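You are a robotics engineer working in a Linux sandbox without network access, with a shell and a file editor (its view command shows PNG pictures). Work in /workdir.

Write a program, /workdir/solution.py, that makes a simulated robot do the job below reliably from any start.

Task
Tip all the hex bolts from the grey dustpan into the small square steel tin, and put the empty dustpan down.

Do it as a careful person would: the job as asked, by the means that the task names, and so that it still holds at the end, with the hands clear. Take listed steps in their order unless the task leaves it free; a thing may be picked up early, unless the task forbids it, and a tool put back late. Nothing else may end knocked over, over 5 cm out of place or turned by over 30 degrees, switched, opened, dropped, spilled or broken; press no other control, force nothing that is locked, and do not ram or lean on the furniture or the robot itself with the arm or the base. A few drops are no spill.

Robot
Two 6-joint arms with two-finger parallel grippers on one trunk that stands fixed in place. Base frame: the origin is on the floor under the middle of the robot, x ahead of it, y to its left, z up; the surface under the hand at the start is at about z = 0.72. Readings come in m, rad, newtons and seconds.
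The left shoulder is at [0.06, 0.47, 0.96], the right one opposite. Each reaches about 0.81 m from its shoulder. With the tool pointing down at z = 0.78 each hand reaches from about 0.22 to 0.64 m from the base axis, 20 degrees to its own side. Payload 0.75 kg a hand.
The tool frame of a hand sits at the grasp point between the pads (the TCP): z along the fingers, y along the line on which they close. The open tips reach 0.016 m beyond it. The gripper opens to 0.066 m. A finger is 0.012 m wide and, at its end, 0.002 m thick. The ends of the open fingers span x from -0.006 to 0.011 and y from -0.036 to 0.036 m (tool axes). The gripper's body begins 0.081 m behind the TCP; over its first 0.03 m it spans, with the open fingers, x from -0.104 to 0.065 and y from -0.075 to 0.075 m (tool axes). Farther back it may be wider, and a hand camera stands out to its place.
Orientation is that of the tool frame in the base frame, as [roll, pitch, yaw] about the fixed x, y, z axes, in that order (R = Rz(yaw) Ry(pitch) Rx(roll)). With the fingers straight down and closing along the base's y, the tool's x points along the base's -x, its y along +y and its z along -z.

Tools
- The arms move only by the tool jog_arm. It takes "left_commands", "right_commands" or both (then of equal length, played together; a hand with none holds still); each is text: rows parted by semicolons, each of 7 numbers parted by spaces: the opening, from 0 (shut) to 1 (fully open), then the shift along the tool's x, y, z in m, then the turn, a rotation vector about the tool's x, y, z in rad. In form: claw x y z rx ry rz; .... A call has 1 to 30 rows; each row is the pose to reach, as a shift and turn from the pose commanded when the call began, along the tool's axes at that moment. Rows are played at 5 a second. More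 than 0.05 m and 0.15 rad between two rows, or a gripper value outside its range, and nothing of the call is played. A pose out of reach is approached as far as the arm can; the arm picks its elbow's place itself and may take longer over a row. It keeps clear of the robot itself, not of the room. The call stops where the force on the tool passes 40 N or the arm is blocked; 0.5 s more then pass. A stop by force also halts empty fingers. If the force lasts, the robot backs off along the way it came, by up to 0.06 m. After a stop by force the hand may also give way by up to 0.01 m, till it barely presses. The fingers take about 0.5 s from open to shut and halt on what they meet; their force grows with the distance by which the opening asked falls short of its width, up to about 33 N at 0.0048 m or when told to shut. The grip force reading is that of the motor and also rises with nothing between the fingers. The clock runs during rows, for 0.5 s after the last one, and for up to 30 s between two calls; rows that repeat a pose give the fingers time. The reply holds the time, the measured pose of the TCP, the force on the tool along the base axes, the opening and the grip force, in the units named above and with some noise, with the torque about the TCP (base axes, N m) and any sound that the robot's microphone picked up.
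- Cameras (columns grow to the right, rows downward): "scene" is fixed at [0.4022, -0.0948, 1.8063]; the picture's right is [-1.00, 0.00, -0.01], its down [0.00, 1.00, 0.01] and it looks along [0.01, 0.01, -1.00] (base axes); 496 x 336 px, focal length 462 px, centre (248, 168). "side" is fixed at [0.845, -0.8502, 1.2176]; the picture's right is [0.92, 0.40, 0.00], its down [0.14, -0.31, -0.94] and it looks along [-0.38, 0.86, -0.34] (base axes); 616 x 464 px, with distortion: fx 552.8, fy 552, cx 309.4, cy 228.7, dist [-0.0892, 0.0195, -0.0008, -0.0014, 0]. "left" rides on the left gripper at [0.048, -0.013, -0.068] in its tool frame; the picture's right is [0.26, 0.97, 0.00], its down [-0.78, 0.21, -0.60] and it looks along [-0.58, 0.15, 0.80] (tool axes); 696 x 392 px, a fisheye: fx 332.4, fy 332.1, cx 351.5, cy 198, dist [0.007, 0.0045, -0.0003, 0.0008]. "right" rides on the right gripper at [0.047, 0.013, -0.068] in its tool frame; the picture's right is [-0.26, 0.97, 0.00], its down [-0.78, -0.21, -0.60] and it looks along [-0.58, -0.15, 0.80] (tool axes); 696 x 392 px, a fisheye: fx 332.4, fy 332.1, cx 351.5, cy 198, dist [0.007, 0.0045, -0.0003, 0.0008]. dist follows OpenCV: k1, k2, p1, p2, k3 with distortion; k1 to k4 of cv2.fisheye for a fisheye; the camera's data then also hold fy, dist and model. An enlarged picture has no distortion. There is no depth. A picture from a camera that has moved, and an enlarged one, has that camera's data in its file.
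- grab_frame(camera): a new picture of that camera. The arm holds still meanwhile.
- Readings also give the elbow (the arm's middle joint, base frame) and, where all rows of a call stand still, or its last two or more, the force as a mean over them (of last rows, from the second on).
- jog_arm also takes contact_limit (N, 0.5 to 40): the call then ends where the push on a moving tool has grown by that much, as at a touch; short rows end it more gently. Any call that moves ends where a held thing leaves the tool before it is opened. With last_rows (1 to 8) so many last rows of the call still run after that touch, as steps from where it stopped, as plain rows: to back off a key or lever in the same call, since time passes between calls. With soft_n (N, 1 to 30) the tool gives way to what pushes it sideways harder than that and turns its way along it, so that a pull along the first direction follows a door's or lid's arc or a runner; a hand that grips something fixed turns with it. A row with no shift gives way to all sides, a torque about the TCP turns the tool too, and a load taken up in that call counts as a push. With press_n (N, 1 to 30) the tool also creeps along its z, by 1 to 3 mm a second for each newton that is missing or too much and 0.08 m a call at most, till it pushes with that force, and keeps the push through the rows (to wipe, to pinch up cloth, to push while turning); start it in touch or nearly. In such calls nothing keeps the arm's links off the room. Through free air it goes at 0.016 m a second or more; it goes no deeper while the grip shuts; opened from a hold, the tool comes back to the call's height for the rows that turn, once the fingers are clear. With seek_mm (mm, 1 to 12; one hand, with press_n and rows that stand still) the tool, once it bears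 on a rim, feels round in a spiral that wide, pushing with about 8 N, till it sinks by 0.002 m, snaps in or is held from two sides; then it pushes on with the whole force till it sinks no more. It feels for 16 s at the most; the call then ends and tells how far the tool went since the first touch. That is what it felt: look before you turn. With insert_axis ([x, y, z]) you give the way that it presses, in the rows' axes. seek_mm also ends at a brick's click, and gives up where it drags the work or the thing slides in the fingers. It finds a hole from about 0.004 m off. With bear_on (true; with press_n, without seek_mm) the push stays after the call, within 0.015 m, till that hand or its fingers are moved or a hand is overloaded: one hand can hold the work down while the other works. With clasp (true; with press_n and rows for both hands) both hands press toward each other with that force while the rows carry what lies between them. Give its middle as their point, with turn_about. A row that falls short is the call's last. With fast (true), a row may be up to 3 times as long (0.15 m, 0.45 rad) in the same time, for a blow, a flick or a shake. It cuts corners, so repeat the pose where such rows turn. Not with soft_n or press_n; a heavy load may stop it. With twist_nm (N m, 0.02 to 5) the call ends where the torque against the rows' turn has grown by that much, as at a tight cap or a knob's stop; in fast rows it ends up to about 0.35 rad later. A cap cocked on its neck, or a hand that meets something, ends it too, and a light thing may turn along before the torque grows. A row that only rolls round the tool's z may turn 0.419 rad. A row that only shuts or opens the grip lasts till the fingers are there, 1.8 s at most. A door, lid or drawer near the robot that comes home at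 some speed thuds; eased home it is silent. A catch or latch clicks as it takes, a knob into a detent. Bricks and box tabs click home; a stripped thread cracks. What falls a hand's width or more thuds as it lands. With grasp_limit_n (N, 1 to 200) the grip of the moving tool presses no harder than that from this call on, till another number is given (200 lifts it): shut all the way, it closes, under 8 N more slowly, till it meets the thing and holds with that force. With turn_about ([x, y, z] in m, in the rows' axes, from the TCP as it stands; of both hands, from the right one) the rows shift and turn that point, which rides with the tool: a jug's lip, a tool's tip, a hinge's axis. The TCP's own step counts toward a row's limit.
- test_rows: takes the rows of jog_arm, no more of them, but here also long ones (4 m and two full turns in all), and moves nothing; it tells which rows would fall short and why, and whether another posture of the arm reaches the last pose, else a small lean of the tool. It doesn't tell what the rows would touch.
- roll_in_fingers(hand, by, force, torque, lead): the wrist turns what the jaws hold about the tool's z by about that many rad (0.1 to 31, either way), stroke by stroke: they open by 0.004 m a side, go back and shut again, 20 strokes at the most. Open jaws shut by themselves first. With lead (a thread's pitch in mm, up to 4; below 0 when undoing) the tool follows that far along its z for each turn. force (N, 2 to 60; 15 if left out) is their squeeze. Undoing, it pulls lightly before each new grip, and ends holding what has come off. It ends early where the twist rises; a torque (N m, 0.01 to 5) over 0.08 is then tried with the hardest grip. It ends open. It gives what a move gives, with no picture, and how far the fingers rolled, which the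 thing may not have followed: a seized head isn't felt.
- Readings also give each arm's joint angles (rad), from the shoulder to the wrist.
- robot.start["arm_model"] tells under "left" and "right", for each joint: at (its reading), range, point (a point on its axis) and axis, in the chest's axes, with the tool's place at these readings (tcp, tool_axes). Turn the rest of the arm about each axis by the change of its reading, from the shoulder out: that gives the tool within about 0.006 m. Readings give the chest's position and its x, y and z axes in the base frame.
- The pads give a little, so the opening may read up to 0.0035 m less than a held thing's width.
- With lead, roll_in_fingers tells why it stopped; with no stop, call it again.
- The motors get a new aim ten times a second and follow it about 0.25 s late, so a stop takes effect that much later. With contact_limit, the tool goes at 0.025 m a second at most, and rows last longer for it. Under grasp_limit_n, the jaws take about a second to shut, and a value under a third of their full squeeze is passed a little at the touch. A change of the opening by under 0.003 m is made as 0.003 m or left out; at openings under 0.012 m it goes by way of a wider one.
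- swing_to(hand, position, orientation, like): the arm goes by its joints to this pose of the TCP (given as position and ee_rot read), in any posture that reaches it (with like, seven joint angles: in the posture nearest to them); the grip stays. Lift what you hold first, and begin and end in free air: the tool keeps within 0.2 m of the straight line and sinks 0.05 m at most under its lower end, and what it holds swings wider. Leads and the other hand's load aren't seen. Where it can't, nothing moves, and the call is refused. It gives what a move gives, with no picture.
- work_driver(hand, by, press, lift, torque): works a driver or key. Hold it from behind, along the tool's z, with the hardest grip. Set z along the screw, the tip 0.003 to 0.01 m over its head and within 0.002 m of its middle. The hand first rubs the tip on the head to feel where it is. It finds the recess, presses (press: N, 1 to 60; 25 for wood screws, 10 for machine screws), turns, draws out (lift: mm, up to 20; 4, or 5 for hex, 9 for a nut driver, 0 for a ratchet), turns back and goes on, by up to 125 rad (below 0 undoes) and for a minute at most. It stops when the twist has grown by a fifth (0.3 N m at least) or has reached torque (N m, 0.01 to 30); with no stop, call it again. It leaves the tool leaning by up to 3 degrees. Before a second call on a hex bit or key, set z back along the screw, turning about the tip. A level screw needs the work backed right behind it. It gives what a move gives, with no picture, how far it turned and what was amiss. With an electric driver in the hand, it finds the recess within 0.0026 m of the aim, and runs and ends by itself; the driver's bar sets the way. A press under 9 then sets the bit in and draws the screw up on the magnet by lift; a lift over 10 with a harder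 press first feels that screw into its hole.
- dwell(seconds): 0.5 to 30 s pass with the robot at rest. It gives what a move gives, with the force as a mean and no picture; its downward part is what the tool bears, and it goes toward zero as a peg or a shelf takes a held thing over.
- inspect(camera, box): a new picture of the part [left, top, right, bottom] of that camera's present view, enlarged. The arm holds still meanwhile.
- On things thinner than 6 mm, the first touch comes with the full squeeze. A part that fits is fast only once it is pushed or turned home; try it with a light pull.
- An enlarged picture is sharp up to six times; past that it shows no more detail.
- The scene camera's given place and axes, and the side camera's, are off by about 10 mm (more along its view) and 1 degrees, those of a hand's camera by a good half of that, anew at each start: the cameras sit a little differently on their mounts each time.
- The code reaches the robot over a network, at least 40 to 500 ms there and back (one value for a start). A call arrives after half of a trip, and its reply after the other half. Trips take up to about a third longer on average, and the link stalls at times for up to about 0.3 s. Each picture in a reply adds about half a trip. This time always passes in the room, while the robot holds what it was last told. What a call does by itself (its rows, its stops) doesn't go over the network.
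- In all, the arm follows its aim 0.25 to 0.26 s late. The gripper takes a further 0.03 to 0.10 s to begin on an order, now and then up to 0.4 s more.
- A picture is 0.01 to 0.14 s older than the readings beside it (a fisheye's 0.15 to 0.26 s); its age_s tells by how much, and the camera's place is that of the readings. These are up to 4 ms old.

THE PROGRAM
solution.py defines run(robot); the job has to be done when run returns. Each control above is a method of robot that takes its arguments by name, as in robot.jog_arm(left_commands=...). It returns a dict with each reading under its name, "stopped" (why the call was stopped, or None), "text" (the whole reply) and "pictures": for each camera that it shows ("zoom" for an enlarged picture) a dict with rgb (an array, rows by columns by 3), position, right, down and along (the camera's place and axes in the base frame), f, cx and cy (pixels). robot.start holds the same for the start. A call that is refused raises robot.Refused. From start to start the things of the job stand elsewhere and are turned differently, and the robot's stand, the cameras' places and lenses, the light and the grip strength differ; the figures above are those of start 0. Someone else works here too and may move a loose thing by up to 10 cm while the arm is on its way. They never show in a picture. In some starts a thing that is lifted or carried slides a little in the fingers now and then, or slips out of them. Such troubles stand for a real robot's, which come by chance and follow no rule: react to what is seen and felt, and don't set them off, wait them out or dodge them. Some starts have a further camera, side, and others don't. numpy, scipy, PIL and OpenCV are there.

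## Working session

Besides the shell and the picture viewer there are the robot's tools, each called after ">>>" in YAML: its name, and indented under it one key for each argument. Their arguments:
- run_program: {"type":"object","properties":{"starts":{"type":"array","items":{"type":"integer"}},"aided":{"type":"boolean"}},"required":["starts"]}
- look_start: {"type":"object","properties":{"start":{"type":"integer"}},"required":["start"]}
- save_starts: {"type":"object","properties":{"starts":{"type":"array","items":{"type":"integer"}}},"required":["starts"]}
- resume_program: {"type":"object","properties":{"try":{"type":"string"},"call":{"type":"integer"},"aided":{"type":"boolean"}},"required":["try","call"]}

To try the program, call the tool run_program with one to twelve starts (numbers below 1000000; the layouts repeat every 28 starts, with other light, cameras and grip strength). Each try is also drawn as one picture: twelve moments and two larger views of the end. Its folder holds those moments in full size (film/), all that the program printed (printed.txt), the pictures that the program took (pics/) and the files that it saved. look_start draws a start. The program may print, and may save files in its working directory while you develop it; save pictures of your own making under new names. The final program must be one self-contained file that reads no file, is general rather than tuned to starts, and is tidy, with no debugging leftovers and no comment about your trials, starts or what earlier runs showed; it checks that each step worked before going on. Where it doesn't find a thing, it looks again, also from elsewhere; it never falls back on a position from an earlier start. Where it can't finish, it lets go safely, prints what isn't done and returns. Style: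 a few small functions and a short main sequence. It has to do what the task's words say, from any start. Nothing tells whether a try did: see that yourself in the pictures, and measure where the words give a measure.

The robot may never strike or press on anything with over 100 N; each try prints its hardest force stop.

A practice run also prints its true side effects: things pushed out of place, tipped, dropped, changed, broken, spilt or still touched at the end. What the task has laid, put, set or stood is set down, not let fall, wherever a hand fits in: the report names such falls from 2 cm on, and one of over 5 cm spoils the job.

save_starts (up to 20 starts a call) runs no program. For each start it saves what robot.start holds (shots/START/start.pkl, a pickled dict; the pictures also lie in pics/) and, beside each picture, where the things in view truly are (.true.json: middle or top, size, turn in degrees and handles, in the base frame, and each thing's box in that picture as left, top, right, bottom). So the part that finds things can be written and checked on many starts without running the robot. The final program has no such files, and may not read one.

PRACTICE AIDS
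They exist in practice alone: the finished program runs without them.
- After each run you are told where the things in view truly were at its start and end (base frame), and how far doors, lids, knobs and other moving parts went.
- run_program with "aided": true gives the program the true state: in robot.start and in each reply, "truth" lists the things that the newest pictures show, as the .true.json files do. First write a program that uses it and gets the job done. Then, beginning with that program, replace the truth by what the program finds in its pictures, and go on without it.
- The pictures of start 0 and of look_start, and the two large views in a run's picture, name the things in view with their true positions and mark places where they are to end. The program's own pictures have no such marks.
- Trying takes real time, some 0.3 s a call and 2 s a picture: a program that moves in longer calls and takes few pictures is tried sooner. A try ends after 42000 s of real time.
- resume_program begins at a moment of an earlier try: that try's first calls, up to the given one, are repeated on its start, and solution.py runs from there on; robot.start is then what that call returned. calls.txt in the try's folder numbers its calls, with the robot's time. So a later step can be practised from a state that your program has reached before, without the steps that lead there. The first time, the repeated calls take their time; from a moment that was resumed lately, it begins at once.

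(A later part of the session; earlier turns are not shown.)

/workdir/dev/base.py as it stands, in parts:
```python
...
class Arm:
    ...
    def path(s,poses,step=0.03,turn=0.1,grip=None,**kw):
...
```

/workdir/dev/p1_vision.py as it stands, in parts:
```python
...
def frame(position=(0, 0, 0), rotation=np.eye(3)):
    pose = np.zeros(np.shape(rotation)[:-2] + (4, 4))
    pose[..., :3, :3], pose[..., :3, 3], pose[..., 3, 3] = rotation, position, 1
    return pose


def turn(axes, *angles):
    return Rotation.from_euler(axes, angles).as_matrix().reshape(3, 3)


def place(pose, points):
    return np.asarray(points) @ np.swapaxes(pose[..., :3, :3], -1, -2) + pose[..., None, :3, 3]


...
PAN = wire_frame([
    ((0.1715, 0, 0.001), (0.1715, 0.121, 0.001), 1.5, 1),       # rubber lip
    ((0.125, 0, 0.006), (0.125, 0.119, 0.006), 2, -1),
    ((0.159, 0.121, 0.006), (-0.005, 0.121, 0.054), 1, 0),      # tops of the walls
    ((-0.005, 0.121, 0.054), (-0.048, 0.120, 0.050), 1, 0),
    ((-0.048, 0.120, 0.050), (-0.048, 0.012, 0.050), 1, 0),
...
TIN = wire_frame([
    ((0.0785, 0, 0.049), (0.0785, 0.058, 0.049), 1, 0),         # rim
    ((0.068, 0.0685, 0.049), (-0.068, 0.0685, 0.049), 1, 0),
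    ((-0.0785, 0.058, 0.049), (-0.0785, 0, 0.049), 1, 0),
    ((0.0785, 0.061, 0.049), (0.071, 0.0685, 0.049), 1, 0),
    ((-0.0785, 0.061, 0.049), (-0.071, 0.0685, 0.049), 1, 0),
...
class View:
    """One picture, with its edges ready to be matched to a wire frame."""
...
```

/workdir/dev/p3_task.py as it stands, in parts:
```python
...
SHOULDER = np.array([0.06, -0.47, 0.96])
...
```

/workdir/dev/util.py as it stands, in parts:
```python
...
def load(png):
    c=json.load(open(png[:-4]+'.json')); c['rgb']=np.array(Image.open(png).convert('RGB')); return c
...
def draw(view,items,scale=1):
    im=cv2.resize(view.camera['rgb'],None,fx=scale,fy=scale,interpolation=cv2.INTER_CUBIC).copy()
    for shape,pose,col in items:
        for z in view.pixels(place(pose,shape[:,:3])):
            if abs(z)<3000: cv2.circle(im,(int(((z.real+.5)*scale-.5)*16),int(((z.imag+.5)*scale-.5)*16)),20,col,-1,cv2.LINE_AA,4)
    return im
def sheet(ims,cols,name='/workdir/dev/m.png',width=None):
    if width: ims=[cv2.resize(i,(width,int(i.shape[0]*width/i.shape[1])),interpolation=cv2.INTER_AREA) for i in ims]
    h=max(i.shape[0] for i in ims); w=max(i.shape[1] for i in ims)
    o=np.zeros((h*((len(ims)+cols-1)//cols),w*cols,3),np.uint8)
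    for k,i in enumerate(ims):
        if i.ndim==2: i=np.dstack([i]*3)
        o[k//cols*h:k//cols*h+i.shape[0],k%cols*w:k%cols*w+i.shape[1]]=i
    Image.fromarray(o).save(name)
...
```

```bash
cd /workdir/runs; cut -c1-170 009_start0/out.txt; 
```

```text
  1   3.9 park     l [ 331  461 1077] w66.0 F[ 9 -1  4] | pan[ 598 -250  752] y180.0 t0 f0.72 TIN[0.401 0.037 0.745] b[ 159 -317  10][ 159 -297  10][ 159 -277  10]
  2   6.8 park     r [ 331 -459 1077] w66.0 F[12  1  7] | pan[ 598 -250  752] y180.0 t0 f0.72 b[ 159 -317  10][ 159 -297  10][ 159 -277  10]
  3   0.0 survey   grab_frame scene
      fit pan 0.66 at[ 600 -262  712] ypr[-179    1    1] d[ 0 -1 -4][-1  0  0]
      fit tin 0.86 at[400  25 701] ypr[-88   0   0] d[  0   2 -13][0 0 0]
      course [190. 200.]
  4  13.1 __init__ l [ 218  244 1081] w66.0 F[-5  9 -6] | pan[ 598 -250  752] y180.0 t0 f0.72 b[ 159 -317  10][ 159 -297  10][ 159 -277  10]
  5   0.0 __init__ grab_frame left
      fit tin 0.60 at[388  17 729] ypr[-92   0   1] d[-12  -7   9][ 0 -1 -4]
  6  16.8 take     r [ 399 -316  943] w56.1 F[-10  -6   0] | pan[ 598 -250  752] y180.0 t0 f0.72 b[ 159 -317  10][ 159 -297  10][ 159 -277  10]
  7   0.0 take     grab_frame right
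      fit pan 0.67 at[ 612 -279  707] ypr[176   0   0] d[ 12 -17 -13][ 0  0 -4]
  8  20.7 take     r [ 563 -374  824] w56.1 F[-13  -3   5] | pan[ 598 -250  752] y180.0 t0 f0.72 b[ 159 -317  10][ 159 -297  10][ 159 -277  10]
  9   0.0 take     grab_frame right
      fit pan 0.20 at[ 614 -259  715] ypr[176   1   0] d[6 2 8][ 1 -1  0]
 10  24.1 take     r [ 613 -377  748] w56.1 F[-13  -2   7] | pan[ 598 -250  752] y180.0 t0 f0.72 b[ 159 -317  10][ 159 -297  10][ 159 -277  10]
 11  26.1 take     r [ 616 -377  748] w2.4 F[-10  -2   6] | pan[ 599 -257  752] y179.0 t0 f0.72 b[ 160 -320  10][ 160 -300  10][ 160 -281  10]
 12   0.0 take     grab_frame right
 13  28.5 gather   r [ 600 -388  759] w2.6 F[ 15   4 -14] | pan[ 583 -267  757] y179.0 t3 f0.72 b[ 144 -331  17][ 144 -311  16][ 144 -292  15]
 14  30.2 gather   r [ 602 -388  779] w2.6 F[ 11   4 -13] | pan[ 587 -267  776] y179.0 t4 f0.733 b[ 148 -332  35][ 148 -312  34][ 148 -292  33]
 15  33.9 gather   r [ 582 -379  878] w2.6 F[-4 -2 -9] | pan[ 562 -273  817] y177.0 t33 f0.706 b[ 179 -240  23][ 165 -231  21][ 123 -224  22]
 16  35.2 gather   r [ 586 -378  892] w2.6 F[  3   0 -12] | pan[ 566 -273  828] y177.0 t33 f0.721 b[ 183 -241  35][ 170 -232  32][ 128 -225  32]
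 17   0.0 gather   grab_frame left
 18   0.0 gather   grab_frame scene
 19  39.4 gather   r [ 580 -411  849] w3.3 F[20  4 -8] | pan[ 564 -291  826] y177.0 t14 f0.754 b[ 185 -238  60][ 172 -228  60][ 130 -221  61]
 20  40.6 gather   r [ 584 -413  872] w3.3 F[19  4 -6] | pan[ 570 -292  849] y177.0 t13 f0.786 b[ 194 -239  85][ 181 -229  84][ 138 -222  84]
 21  44.9 pour     r [ 687 -225  886] w3.3 F[-2 -1  0] | pan[ 648 -109  862] y-169.0 t13 f0.796 b[253 -53 100][238 -46 98][195 -49 94]
 22  46.0 pour     r [ 685 -224  881] w3.3 F[-11  -7  -1] | pan[ 645 -109  856] y-169.0 t13 f0.792 b[249 -52 93][234 -45 91][191 -49 88]
 23   0.0 pour     grab_frame left
      fit pan 0.65 at[ 626 -155  830] ypr[-173    2   15] d[-10 -21 -27][-8 -3  1]
 24  48.6 pour     r [ 670 -214  834] w2.9 F[-23 -12  -3] | pan[ 624 -100  817] y-168.0 t10 f0.76 b[223 -41 59][208 -34 58][165 -39 59] STOP stopped in row 4 (right hand)
stopped in row 4 (right hand): the force on the tool passed its limit at 40 N (the readings are from after the stop); the commanded pose is now the measured one
 25  53.3 put_down r [ 577 -415  850] w3.3 F[18  4 -8] | pan[ 564 -293  838] y178.0 t8 f0.783 b[ 189 -236  85][ 177 -226  84][ 134 -219  81]
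 26  54.6 put_down r [ 580 -416  866] w3.3 F[15  2 -8] | pan[ 567 -295  855] y177.0 t8 f0.795 b[ 194 -238 104][ 182 -227 102][ 140 -220  98]
 27  57.0 put_down r [ 605 -390  806] w3.3 F[-14  -3   3] | pan[ 593 -268  794] y177.0 t9 f0.731 b[ 222 -211  44][ 209 -200  42][ 167 -194  37]
 28  58.3 put_down r [ 606 -385  790] w3.3 F[-16  -3   3] | pan[ 593 -264  780] y177.0 t8 f0.72 b[ 221 -206  30][ 208 -195  29][ 166 -189  24]
 29  60.8 put_down r [ 617 -378  749] w2.6 F[-14  -4   6] | pan[ 600 -257  752] y180.0 t0 f0.72 b[ 221 -196  10][ 208 -185  11][ 165 -181  10]
 30  62.6 put_down r [ 618 -376  749] w46.4 F[-8 -3  5] | pan[ 600 -257  752] y180.0 t0 f0.72 b[ 221 -196  10][ 208 -185  11][ 165 -181  10]
 31  64.9 put_down r [ 573 -375  830] w46.4 F[14  3 -8] | pan[ 600 -257  752] y180.0 t0 f0.72 b[ 221 -196  10][ 208 -185  11][ 165 -181  10]
 32  66.8 grip     r [ 572 -376  829] w56.3 F[16  2 -6] | pan[ 600 -257  752] y180.0 t0 f0.72 b[ 221 -196  10][ 208 -185  11][ 165 -181  10]
 33  68.4 reach    r [ 571 -376  925] w56.3 F[ 1  0 -8] | pan[ 600 -257  752] y180.0 t0 f0.72 b[ 221 -196  10][ 208 -185  11][ 165 -181  10]
 34  71.3 park     l [ 328  461 1080] w66.0 F[-11   0  -8] | pan[ 600 -257  752] y180.0 t0 f0.72 b[ 221 -196  10][ 208 -185  11][ 165 -181  10]
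 35  74.5 park     r [ 330 -461 1077] w56.3 F[9 1 1] | pan[ 600 -257  752] y180.0 t0 f0.72 b[ 221 -196  10][ 208 -185  11][ 165 -181  10]
 36   0.0 survey   grab_frame scene
      fit pan 0.68 at[ 603 -268  713] ypr[-179    0    1] d[ 1 -1 -4][-1  0  0]
      fit tin 0.86 at[400  24 698] ypr[91  2 -1] d[  1   1 -13][-2 -1  0]
      course [190. 200.]
 37  80.4 __init__ l [ 219  244 1082] w66.0 F[-2  4 -2] | pan[ 600 -257  752] y180.0 t0 f0.72 b[ 221 -196  10][ 208 -185  11][ 165 -181  10]
 38   0.0 __init__ grab_frame left
      fit tin 0.60 at[388  15 724] ypr[87  1  0] d[-12  -9   4][-1  0 -4]
 39  84.1 take     r [ 401 -323  946] w56.3 F[-10  -5  -1] | pan[ 600 -257  752] y180.0 t0 f0.72 b[ 221 -196  10][ 208 -185  11][ 165 -181  10]
 40   0.0 take     grab_frame right
      fit pan 0.66 at[ 615 -286  707] ypr[176   0   0] d[ 12 -18 -13][ 0  0 -5]
 41  87.9 take     r [ 566 -382  831] w56.3 F[-12  -2   4] | pan[ 600 -257  752] y180.0 t0 f0.72 b[ 221 -196  10][ 208 -185  11][ 165 -181  10]
 42  89.0 take     r [ 570 -383  825] w56.3 F[-13  -4   3] | pan[ 600 -257  752] y180.0 t0 f0.72 b[ 221 -196  10][ 208 -185  11][ 165 -181  10]
 43   0.0 take     grab_frame right
      fit pan 0.21 at[ 625 -267  709] ypr[176  -1   0] d[14  0  2][1 1 0]
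 44  92.4 take     r [ 625 -386  746] w56.3 F[-17  -3   5] | pan[ 600 -257  752] y180.0 t0 f0.72 b[ 221 -196  10][ 208 -185  11][ 165 -181  10]
 45  94.3 take     r [ 625 -386  746] w2.4 F[-14  -3   5] | pan[ 602 -265  752] y179.0 t0 f0.72 b[ 224 -210  10][ 212 -198  9][ 170 -192  10]
 46   0.0 take     grab_frame right
 47  96.7 gather   r [ 610 -395  757] w2.6 F[ 17   3 -13] | pan[ 587 -274  757] y179.0 t3 f0.72 b[ 209 -220  11][ 197 -208  10][ 155 -202  11]
 48  98.3 gather   r [ 612 -396  777] w3.1 F[ 13   3 -13] | pan[ 590 -274  770] y178.0 t6 f0.72 b[ 216 -222  20][ 204 -210  18][ 162 -203  17]
 49 102.0 gather   r [ 592 -390  883] w2.9 F[ -1  -2 -11] | pan[ 567 -284  819] y177.0 t34 f0.715 b[ 187 -253  25][ 175 -241  18][ 134 -237  20]
 50 103.3 gather   r [ 596 -386  899] w2.9 F[  2  -1 -11] | pan[ 571 -281  835] y177.0 t34 f0.734 b[ 193 -250  41][ 181 -238  33][ 139 -234  34]
 51   0.0 gather   grab_frame left
 52   0.0 gather   grab_frame scene
 53 107.4 gather   r [ 591 -421  858] w3.3 F[12  2 -9] | pan[ 569 -300  836] y177.0 t13 f0.775 b[ 193 -247  73][ 181 -233  70][ 140 -230  71]
 54 108.7 gather   r [ 593 -422  872] w3.3 F[ 11   1 -10] | pan[ 573 -300  851] y177.0 t13 f0.792 b[ 199 -247  89][ 187 -233  85][ 146 -230  85]
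 55 112.9 pour     r [ 690 -227  890] w3.3 F[-7 -5 -1] | pan[ 643 -113  864] y-169.0 t14 f0.791 b[249 -56 102][234 -45 98][193 -52 95]
 56 114.0 pour     r [ 688 -226  886] w3.3 F[0 1 0] | pan[ 642 -112  862] y-169.0 t14 f0.79 b[248 -54 101][233 -44 96][192 -51 93]
 57   0.0 pour     grab_frame left
      fit pan 0.65 at[ 628 -160  834] ypr[-173    6   15] d[-12 -22 -19][-7 -7  2]
 58 117.7 pour     r [ 643 -158  857] w3.3 F[-5 -4 -5] | pan[593 -42 848] y-169.0 t6 f0.801 b[195 19 96][181 31 95][140 24 97]
 59   0.0 pour     grab_frame left
      fit pan 0.62 at[579 -79 828] ypr[-174    0    7] d[-4  3  8][ 0 -1  0]
 60 120.6 pour     r [ 633 -161  806] w3.3 F[-2  0 -4] | pan[584 -45 802] y-170.0 t11 f0.732 b[182 15 46][166 26 46][126 20 53] STOP stopped in row 4 (right hand): the fo
stopped in row 4 (right hand): the force on the tool passed its limit at 40 N (the readings are from after the stop); the commanded pose is now the measured one
 61 122.0 put_down r [ 629 -168  796] w2.9 F[-28 -17   0] | pan[579 -53 798] y-169.0 t9 f0.733 b[175  8 46][160 19 47][120 12 54] STOP stopped in row 3 (right hand): the 
```

View /workdir/runs/009_start0/film.png

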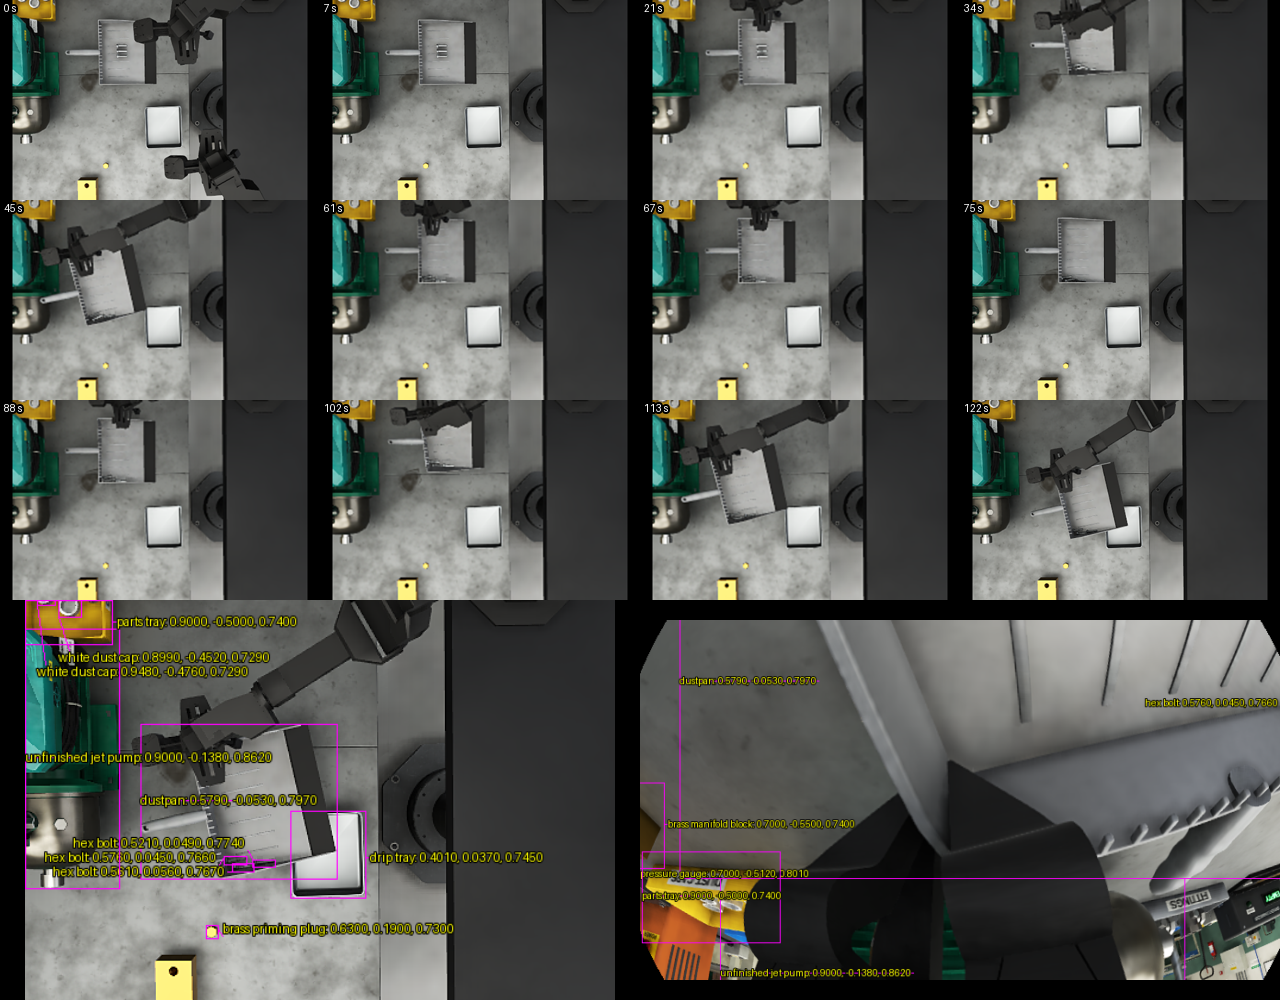

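```bash
cd /workdir/dev; cat > joints.py <<'EOF'
from util import *
log,fits=pickle.load(open(sys.argv[1]+'/log.pkl','rb'))
for n,name,kw,r in log:
    if 'right_commands' in kw and int(sys.argv[2])<=n<=int(sys.argv[3]):
        H=frame(r['right_position'],turn('xyz',*r['right_ee_rot'])); w=place(H,[(0,0,-.2)])[0]
        print(n,np.array(r['right_joint angles']).round(2),'wrist',w,norm(w-SHOULDER).round(3),r['right_wrist_force'],r['right_wrist_torque'],(r['stopped'] or '')[:20])
EOF
python3 joints.py ../runs/009_start0 19 25;python3 joints.py ../runs/009_start0 54 61; cut -c1-150 ../runs/009_start6/out.txt | sed 's/   */ /g' | grep -v grab_frame
```

```text
19 [ 0.18  0.54  0.    1.55 -0.26  0.78  0.38] wrist [ 0.518 -0.386  1.038] 0.472 [20.1, 4.2, -8.1] [-0.63, 0.29, -0.04] 
20 [ 0.18  0.5   0.    1.55 -0.26  0.78  0.38] wrist [ 0.514 -0.389  1.058] 0.472 [19.2, 4.0, -6.4] [-0.53, 0.29, -0.08] 
21 [ 0.44  1.17  0.    0.26 -0.22  1.32  0.26] wrist [ 0.601 -0.219  1.066] 0.605 [-2.1, -1.2, -0.1] [-0.26, -0.57, 0.02] 
22 [ 0.44  1.17  0.    0.26 -0.22  1.33  0.26] wrist [ 0.601 -0.218  1.062] 0.605 [-10.8, -6.7, -0.9] [-0.25, -0.59, 0.03] 
24 [ 0.46  1.16  0.    0.42 -0.2   1.25  0.3 ] wrist [ 0.598 -0.206  1.021] 0.602 [-22.9, -12.0, -2.6] [-0.05, -0.49, 0.05] stopped in row 4 (ri
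25 [ 0.14  0.48  0.    1.69 -0.14  0.56  0.3 ] wrist [ 0.495 -0.41   1.032] 0.445 [18.3, 3.8, -8.4] [-0.61, 0.3, 0.0] 
54 [ 0.16  0.52  0.    1.51 -0.25  0.79  0.36] wrist [ 0.524 -0.397  1.058] 0.48 [11.4, 0.9, -9.7] [-0.31, -0.26, 0.03] 
55 [ 0.43  1.17  0.    0.24 -0.22  1.33  0.27] wrist [ 0.601 -0.221  1.07 ] 0.605 [-7.1, -4.8, -0.7] [-0.34, -0.58, 0.03] 
56 [ 0.43  1.19  0.    0.21 -0.22  1.35  0.26] wrist [ 0.601 -0.22   1.066] 0.606 [0.2, 0.9, -0.4] [-0.52, 0.04, -0.08] 
58 [ 0.52  1.2   0.    0.26 -0.1   1.37  0.38] wrist [ 0.579 -0.172  1.046] 0.605 [-5.3, -3.8, -4.6] [-0.33, -0.61, 0.05] 
60 [ 0.53  1.18  0.    0.46 -0.12  1.24  0.4 ] wrist [ 0.577 -0.168  0.998] 0.6 [-1.6, -0.3, -4.4] [-0.35, -0.46, 0.0] stopped in row 4 (ri
61 [ 0.52  1.16  0.    0.54 -0.12  1.21  0.39] wrist [ 0.577 -0.174  0.99 ] 0.597 [-27.5, -17.3, -0.1] [-0.02, -0.49, 0.01] stopped in row 3 (ri
 1 4.1 park l [ 330 462 1075] w66.0 F[7 0 0] | pan[ 498 -250 752] y180.0 t0 f0.72 TIN[0.501 0.06 0.745] b[ -41 -340 10][ -41 -320 10][ -41
 2 7.0 park r [ 331 -459 1077] w66.0 F[10 1 6] | pan[ 498 -250 752] y180.0 t0 f0.72 b[ -41 -340 10][ -41 -320 10][ -41 -300 10]
 fit pan 0.73 at[ 489 -244 698] ypr[180 1 1] d[-2 -2 -9][0 0 0]
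 fit tin 0.82 at[496 64 694] ypr[144 1 0] d[ -1 3 -17][0 0 0]
 course [110. 170.]
 4 13.8 __init__ l [ 421 340 1081] w66.0 F[-15 4 -8] | pan[ 498 -250 752] y180.0 t0 f0.72 b[ -41 -340 10][ -41 -320 10][ -41 -300 10]
 fit tin 0.54 at[479 48 728] ypr[141 1 1] d[-16 -16 8][-1 0 -3]
 6 17.2 take r [ 290 -290 945] w55.9 F[2 0 7] | pan[ 498 -250 752] y180.0 t0 f0.72 b[ -41 -340 10][ -41 -320 10][ -41 -300 10]
 fit pan 0.68 at[ 497 -255 715] ypr[178 -2 -1] d[ 9 -11 -5][ 1 1 -2]
 8 20.6 take r [ 463 -371 836] w55.9 F[-12 -3 4] | pan[ 498 -250 752] y180.0 t0 f0.72 b[ -41 -340 10][ -41 -320 10][ -41 -300 10]
 fit pan 0.21 at[ 502 -258 723] ypr[178 0 -1] d[ 0 -5 3][ 1 -2 0]
 10 23.6 take r [ 507 -376 747] w55.9 F[-11 -2 8] | pan[ 498 -250 752] y180.0 t0 f0.72 b[ -41 -340 10][ -41 -320 10][ -41 -300 10]
 11 25.5 take r [ 509 -376 748] w2.6 F[-9 -2 5] | pan[ 498 -252 752] y180.0 t0 f0.72 b[ -41 -341 10][ -41 -321 10][ -41 -301 10]
 13 27.6 gather r [ 494 -386 766] w2.9 F[ 13 4 -15] | pan[ 483 -262 761] y180.0 t4 f0.72 b[ -56 -353 21][ -56 -333 20][ -56 -313 19]
 14 28.9 gather r [ 498 -386 782] w3.4 F[ 13 3 -14] | pan[ 491 -261 772] y178.0 t7 f0.72 b[ -48 -351 32][ -47 -331 30][ -47 -311 28]
 15 32.6 gather r [ 476 -379 889] w3.4 F[ -2 -2 -12] | pan[ 470 -279 821] y177.0 t38 f0.716 b[ -57 -281 31][ -54 -272 24][ -79 -259 17]
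 16 33.7 gather r [ 480 -379 904] w3.4 F[ -1 -2 -13] | pan[ 477 -280 833] y177.0 t39 f0.73 b[ -47 -283 41][ -44 -275 34][ -69 -262 25]
 19 37.2 gather r [ 476 -411 867] w3.6 F[16 4 -8] | pan[ 468 -290 840] y178.0 t15 f0.77 b[ -58 -270 77][ -56 -259 74][ -81 -244 72]
 20 38.5 gather r [ 479 -414 879] w3.6 F[12 2 -7] | pan[ 472 -293 852] y177.0 t14 f0.788 b[ -53 -272 90][ -50 -261 87][ -75 -246 85]
 21 45.2 pour r [ 319 -267 884] w3.6 F[ -9 -12 -4] | pan[ 431 -216 861] y111.0 t14 f0.787 b[ -2 -226 98][ 9 -224 95][ 12 -196 90]
 fit pan 0.23 at[ 390 -222 826] ypr[108 0 6] d[ -3 6 -32][1 0 0]
 23 48.4 pour r [ 340 -193 864] w3.6 F[-11 -15 -2] | pan[ 454 -143 842] y110.0 t14 f0.768 b[ 21 -153 79][ 32 -152 76][ 36 -123 72]
 fit pan 0.20 at[ 411 -132 816] ypr[109 9 6] d[ -7 25 -21][-7 -3 2]
 25 51.1 pour r [ 367 -198 886] w3.6 F[-11 -16 -3] | pan[ 475 -137 862] y118.0 t20 f0.759 b[ 38 -147 94][ 49 -145 92][ 50 -117 82]
 fit pan 0.25 at[ 437 -158 825] ypr[113 15 8] d[ -4 -2 -31][-3 -2 -1]
 27 53.8 pour r [ 389 -199 904] w3.4 F[-11 -17 -2] | pan[ 489 -128 878] y126.0 t27 f0.756 b[ 48 -134 108][ 58 -131 106][ 56 -104 94]
 fit pan 0.30 at[ 454 -157 847] ypr[121 22 14] d[ -4 -4 -24][-5 2 -2]
 29 56.1 pour r [ 411 -198 927] w2.9 F[ 1 -1 -11] | pan[ 499 -113 904] y135.0 t30 f0.774 b[-56 -10 9][-50 35 18][-39 36 11]
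 30 57.2 pour r [ 413 -195 947] w2.9 F[11 15 -5] | pan[ 501 -108 930] y134.0 t28 f0.808 b[-56 -10 9][-51 34 18][-39 36 11]
 fit pan 0.35 at[ 470 -139 903] ypr[127 25 14] d[-4 1 7][-1 3 -2]
 32 59.9 pour r [ 432 -190 960] w2.9 F[ 9 14 -2] | pan[510 -93 945] y141.0 t34 f0.808 b[-56 -10 9][-51 34 18][-39 36 11]
 33 60.8 pour r [ 432 -190 962] w2.9 F[-2 -3 -2] | pan[510 -93 946] y142.0 t35 f0.808 b[-56 -10 9][-51 34 18][-39 36 11]
 34 61.7 pour r [ 432 -189 959] w2.9 F[1 0 2] | pan[508 -92 942] y142.0 t35 f0.804 b[-56 -10 9][-51 34 18][-39 36 11]
 fit pan 0.34 at[ 482 -130 915] ypr[135 33 16] d[-3 -4 -2][-2 1 -1]
 36 64.3 pour r [ 447 -176 972] w2.9 F[-10 -17 -2] | pan[514 -73 949] y152.0 t42 f0.792 b[-56 -10 9][-51 34 18][-39 36 11]
 37 65.2 pour r [ 451 -172 975] w2.6 F[-10 -16 -2] | pan[516 -68 954] y152.0 t42 f0.798 b[-56 -10 9][-51 34 18][-39 36 11]
 fit pan 0.32 at[ 501 -109 925] ypr[147 42 16] d[ 3 -1 -5][ 0 -3 4]
 39 67.8 pour r [ 462 -138 1010] w2.6 F[-10 -20 -4] | pan[520 -33 977] y162.0 t50 f0.801 b[-56 -10 9][-51 34 18][-39 36 11]
 fit pan 0.32 at[510 -76 949] ypr[155 45 23] d[ 0 -1 -2][ 3 2 -1]
 41 71.1 pour r [ 465 -111 1038] w2.6 F[1 1 3] | pan[511 -4 997] y-177.0 t63 f0.8 b[-56 -10 9][-51 34 18][-39 36 11]
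 fit pan 0.42 at[510 -39 978] ypr[179 57 36] d[1 7 3][-1 -1 4]
 43 73.9 pour r [ 461 -84 1050] w2.6 F[1 3 2] | pan[498 22 999] y-153.0 t73 f0.792 b[-56 -10 9][-51 34 18][-39 36 11]
 fit pan 0.39 at[501 -6 988] ypr[-153 62 57] d[-2 5 2][-1 0 1]
 45 77.0 pour r [ 452 -63 1033] w2.6 F[ 9 17 -8] | pan[475 42 972] y-122.0 t83 f0.761 b[-56 -10 9][-51 34 18][-39 36 11]
 46 78.1 pour r [ 450 -65 1052] w2.6 F[ 9 16 -10] | pan[473 42 995] y-122.0 t83 f0.785 b[-56 -10 9][-51 34 18][-39 36 11]
 fit pan 0.38 at[486 15 985] ypr[-125 61 78] d[ 3 -4 -4][-1 2 -1]
 48 81.5 pour r [ 430 -52 1057] w2.6 F[ 7 16 -11] | pan[436 56 995] y-85.0 t94 f0.784 b[-56 -10 9][-51 34 18][-39 36 11]
 fit pan 0.26 at[446 25 980] ypr[-112 60 86] d[ -9 -13 -12][ 1 7 -9]
 50 87.6 pour r [ 460 -105 1062] w2.6 F[-11 -21 -5] | pan[ 512 -2 1020] y178.0 t62 f0.825 b[-56 -10 9][-51 34 18][-39 36 11]
 51 91.9 pour r [ 424 -163 972] w2.6 F[14 24 -3] | pan[511 -79 944] y137.0 t35 f0.8 b[-56 -10 9][-51 34 18][-39 36 11]
 52 93.2 pour r [ 424 -165 990] w2.9 F[14 22 -3] | pan[512 -82 965] y135.0 t38 f0.817 b[-56 -10 9][-51 34 18][-39 36 11]
 53 97.1 pour r [ 345 -171 879] w2.9 F[13 17 -5] | pan[ 458 -119 862] y111.0 t14 f0.781 b[-56 -10 9][-51 34 18][-39 36 11]
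 fit pan 0.25 at[ 427 -145 828] ypr[108 10 10] d[ 4 -12 -8][-8 -1 0]
 55 104.8 put_down r [ 473 -416 859] w2.9 F[-2 1 -4] | pan[ 458 -292 852] y-180.0 t11 f0.783 b[-56 -10 9][-51 34 18][-39 36 11]
 56 106.9 put_down r [ 498 -389 795] w2.6 F[-12 -4 4] | pan[ 484 -265 791] y180.0 t13 f0.72 b[-56 -10 9][-51 34 18][-39 36 11]
 57 109.4 put_down r [ 511 -374 749] w2.6 F[-11 -4 9] | pan[ 499 -250 752] y-180.0 t0 f0.72 b[-56 -10 9][-51 34 18][-39 36 11]
 58 111.1 put_down r [ 513 -372 750] w46.3 F[-10 -4 7] | pan[ 499 -250 752] y-180.0 t0 f0.72 b[-56 -10 9][-51 34 18][-39 36 11]
 59 113.2 put_down r [ 472 -375 830] w46.3 F[14 4 -8] | pan[ 499 -250 752] y-180.0 t0 f0.72 b[-56 -10 9][-51 34 18][-39 36 11]
 60 116.3 park r [ 331 -460 1071] w46.3 F[ 1 0 -9] | pan[ 499 -250 752] y-180.0 t0 f0.72 b[-56 -10 9][-51 34 18][-39 36 11]
 62 120.5 park l [ 333 461 1076] w66.0 F[13 -1 6] | pan[ 499 -250 752] y-180.0 t0 f0.72 b[-56 -10 9][-51 34 18][-39 36 11]
```

View /workdir/runs/009_start6/film.png

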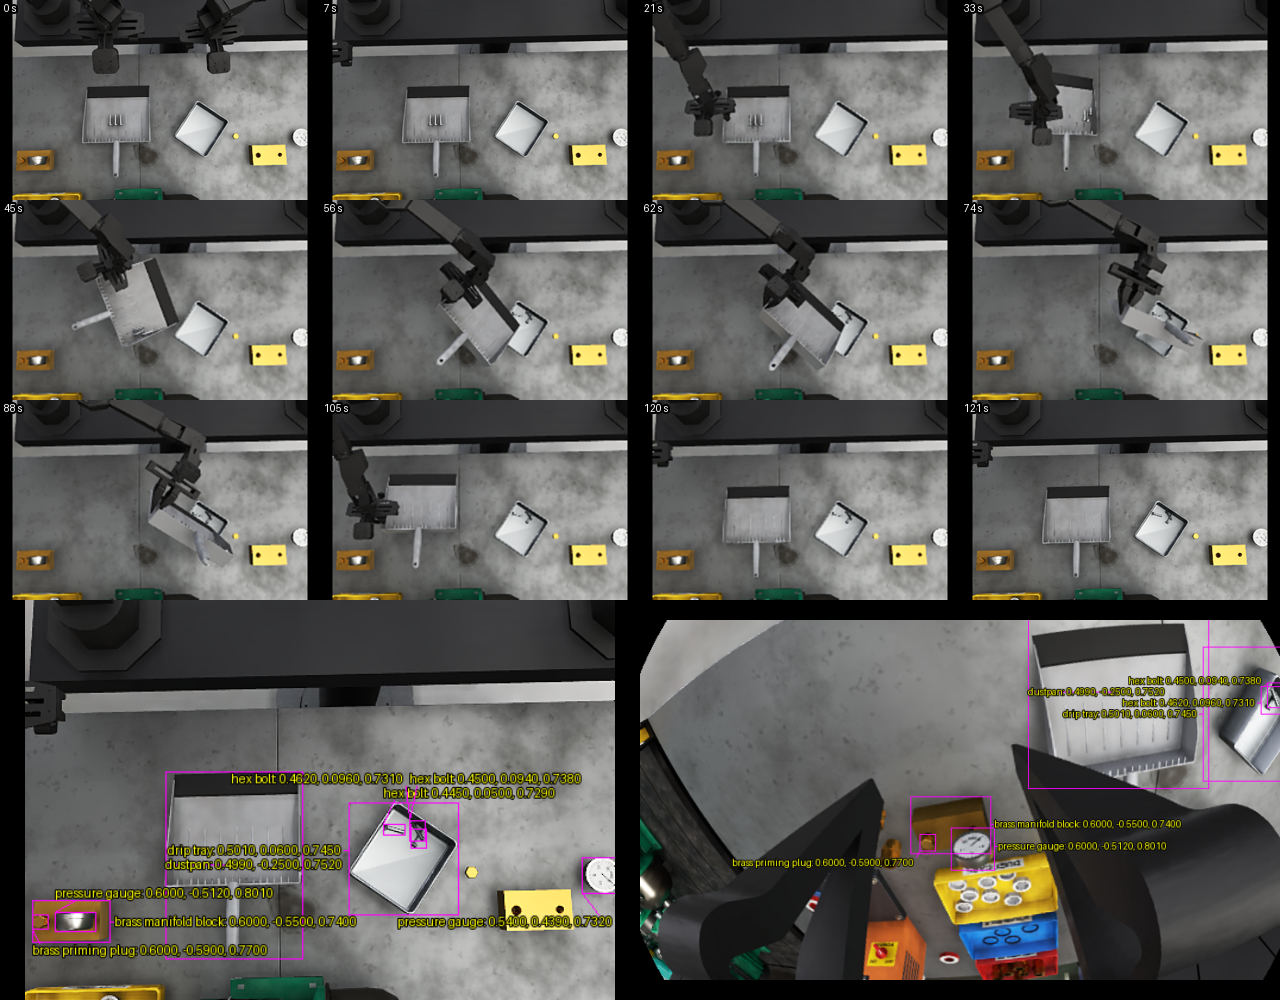

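```bash
cd /workdir/dev; cat > show.py <<'EOF'
from util import *
import os
d=sys.argv[1]; cam=sys.argv[2]; sel=[int(a) for a in sys.argv[3:]]
log,fits=pickle.load(open(d+'/log.pkl','rb')); ims=[]
for f in sorted(glob.glob(d+f'/pics/*_{cam}.png')):
    n=int(os.path.basename(f)[:3])
    if (sel and n not in sel) or n==0: continue
    v=View(load(f)); F=[x for x in fits if x[0]==n]
    im=draw(v,[(PAN if k=='pan' else TIN,p,(255,0,0) if k=='pan' else (0,160,255)) for _,k,g,p,m in F])
    cv2.putText(im,f"{n} "+' '.join(f'{x[4]:.2f}' for x in F),(70,25),0,0.8,(255,255,0),2); ims.append(im)
sheet(ims[:12],3 if len(ims)>4 else 2,width=560 if len(ims)>4 else 696)
EOF
python3 show.py ../runs/009_start6 left 5 17 22 24 28 31 38 42 44 47 49 54
```

```text
(no output)
```

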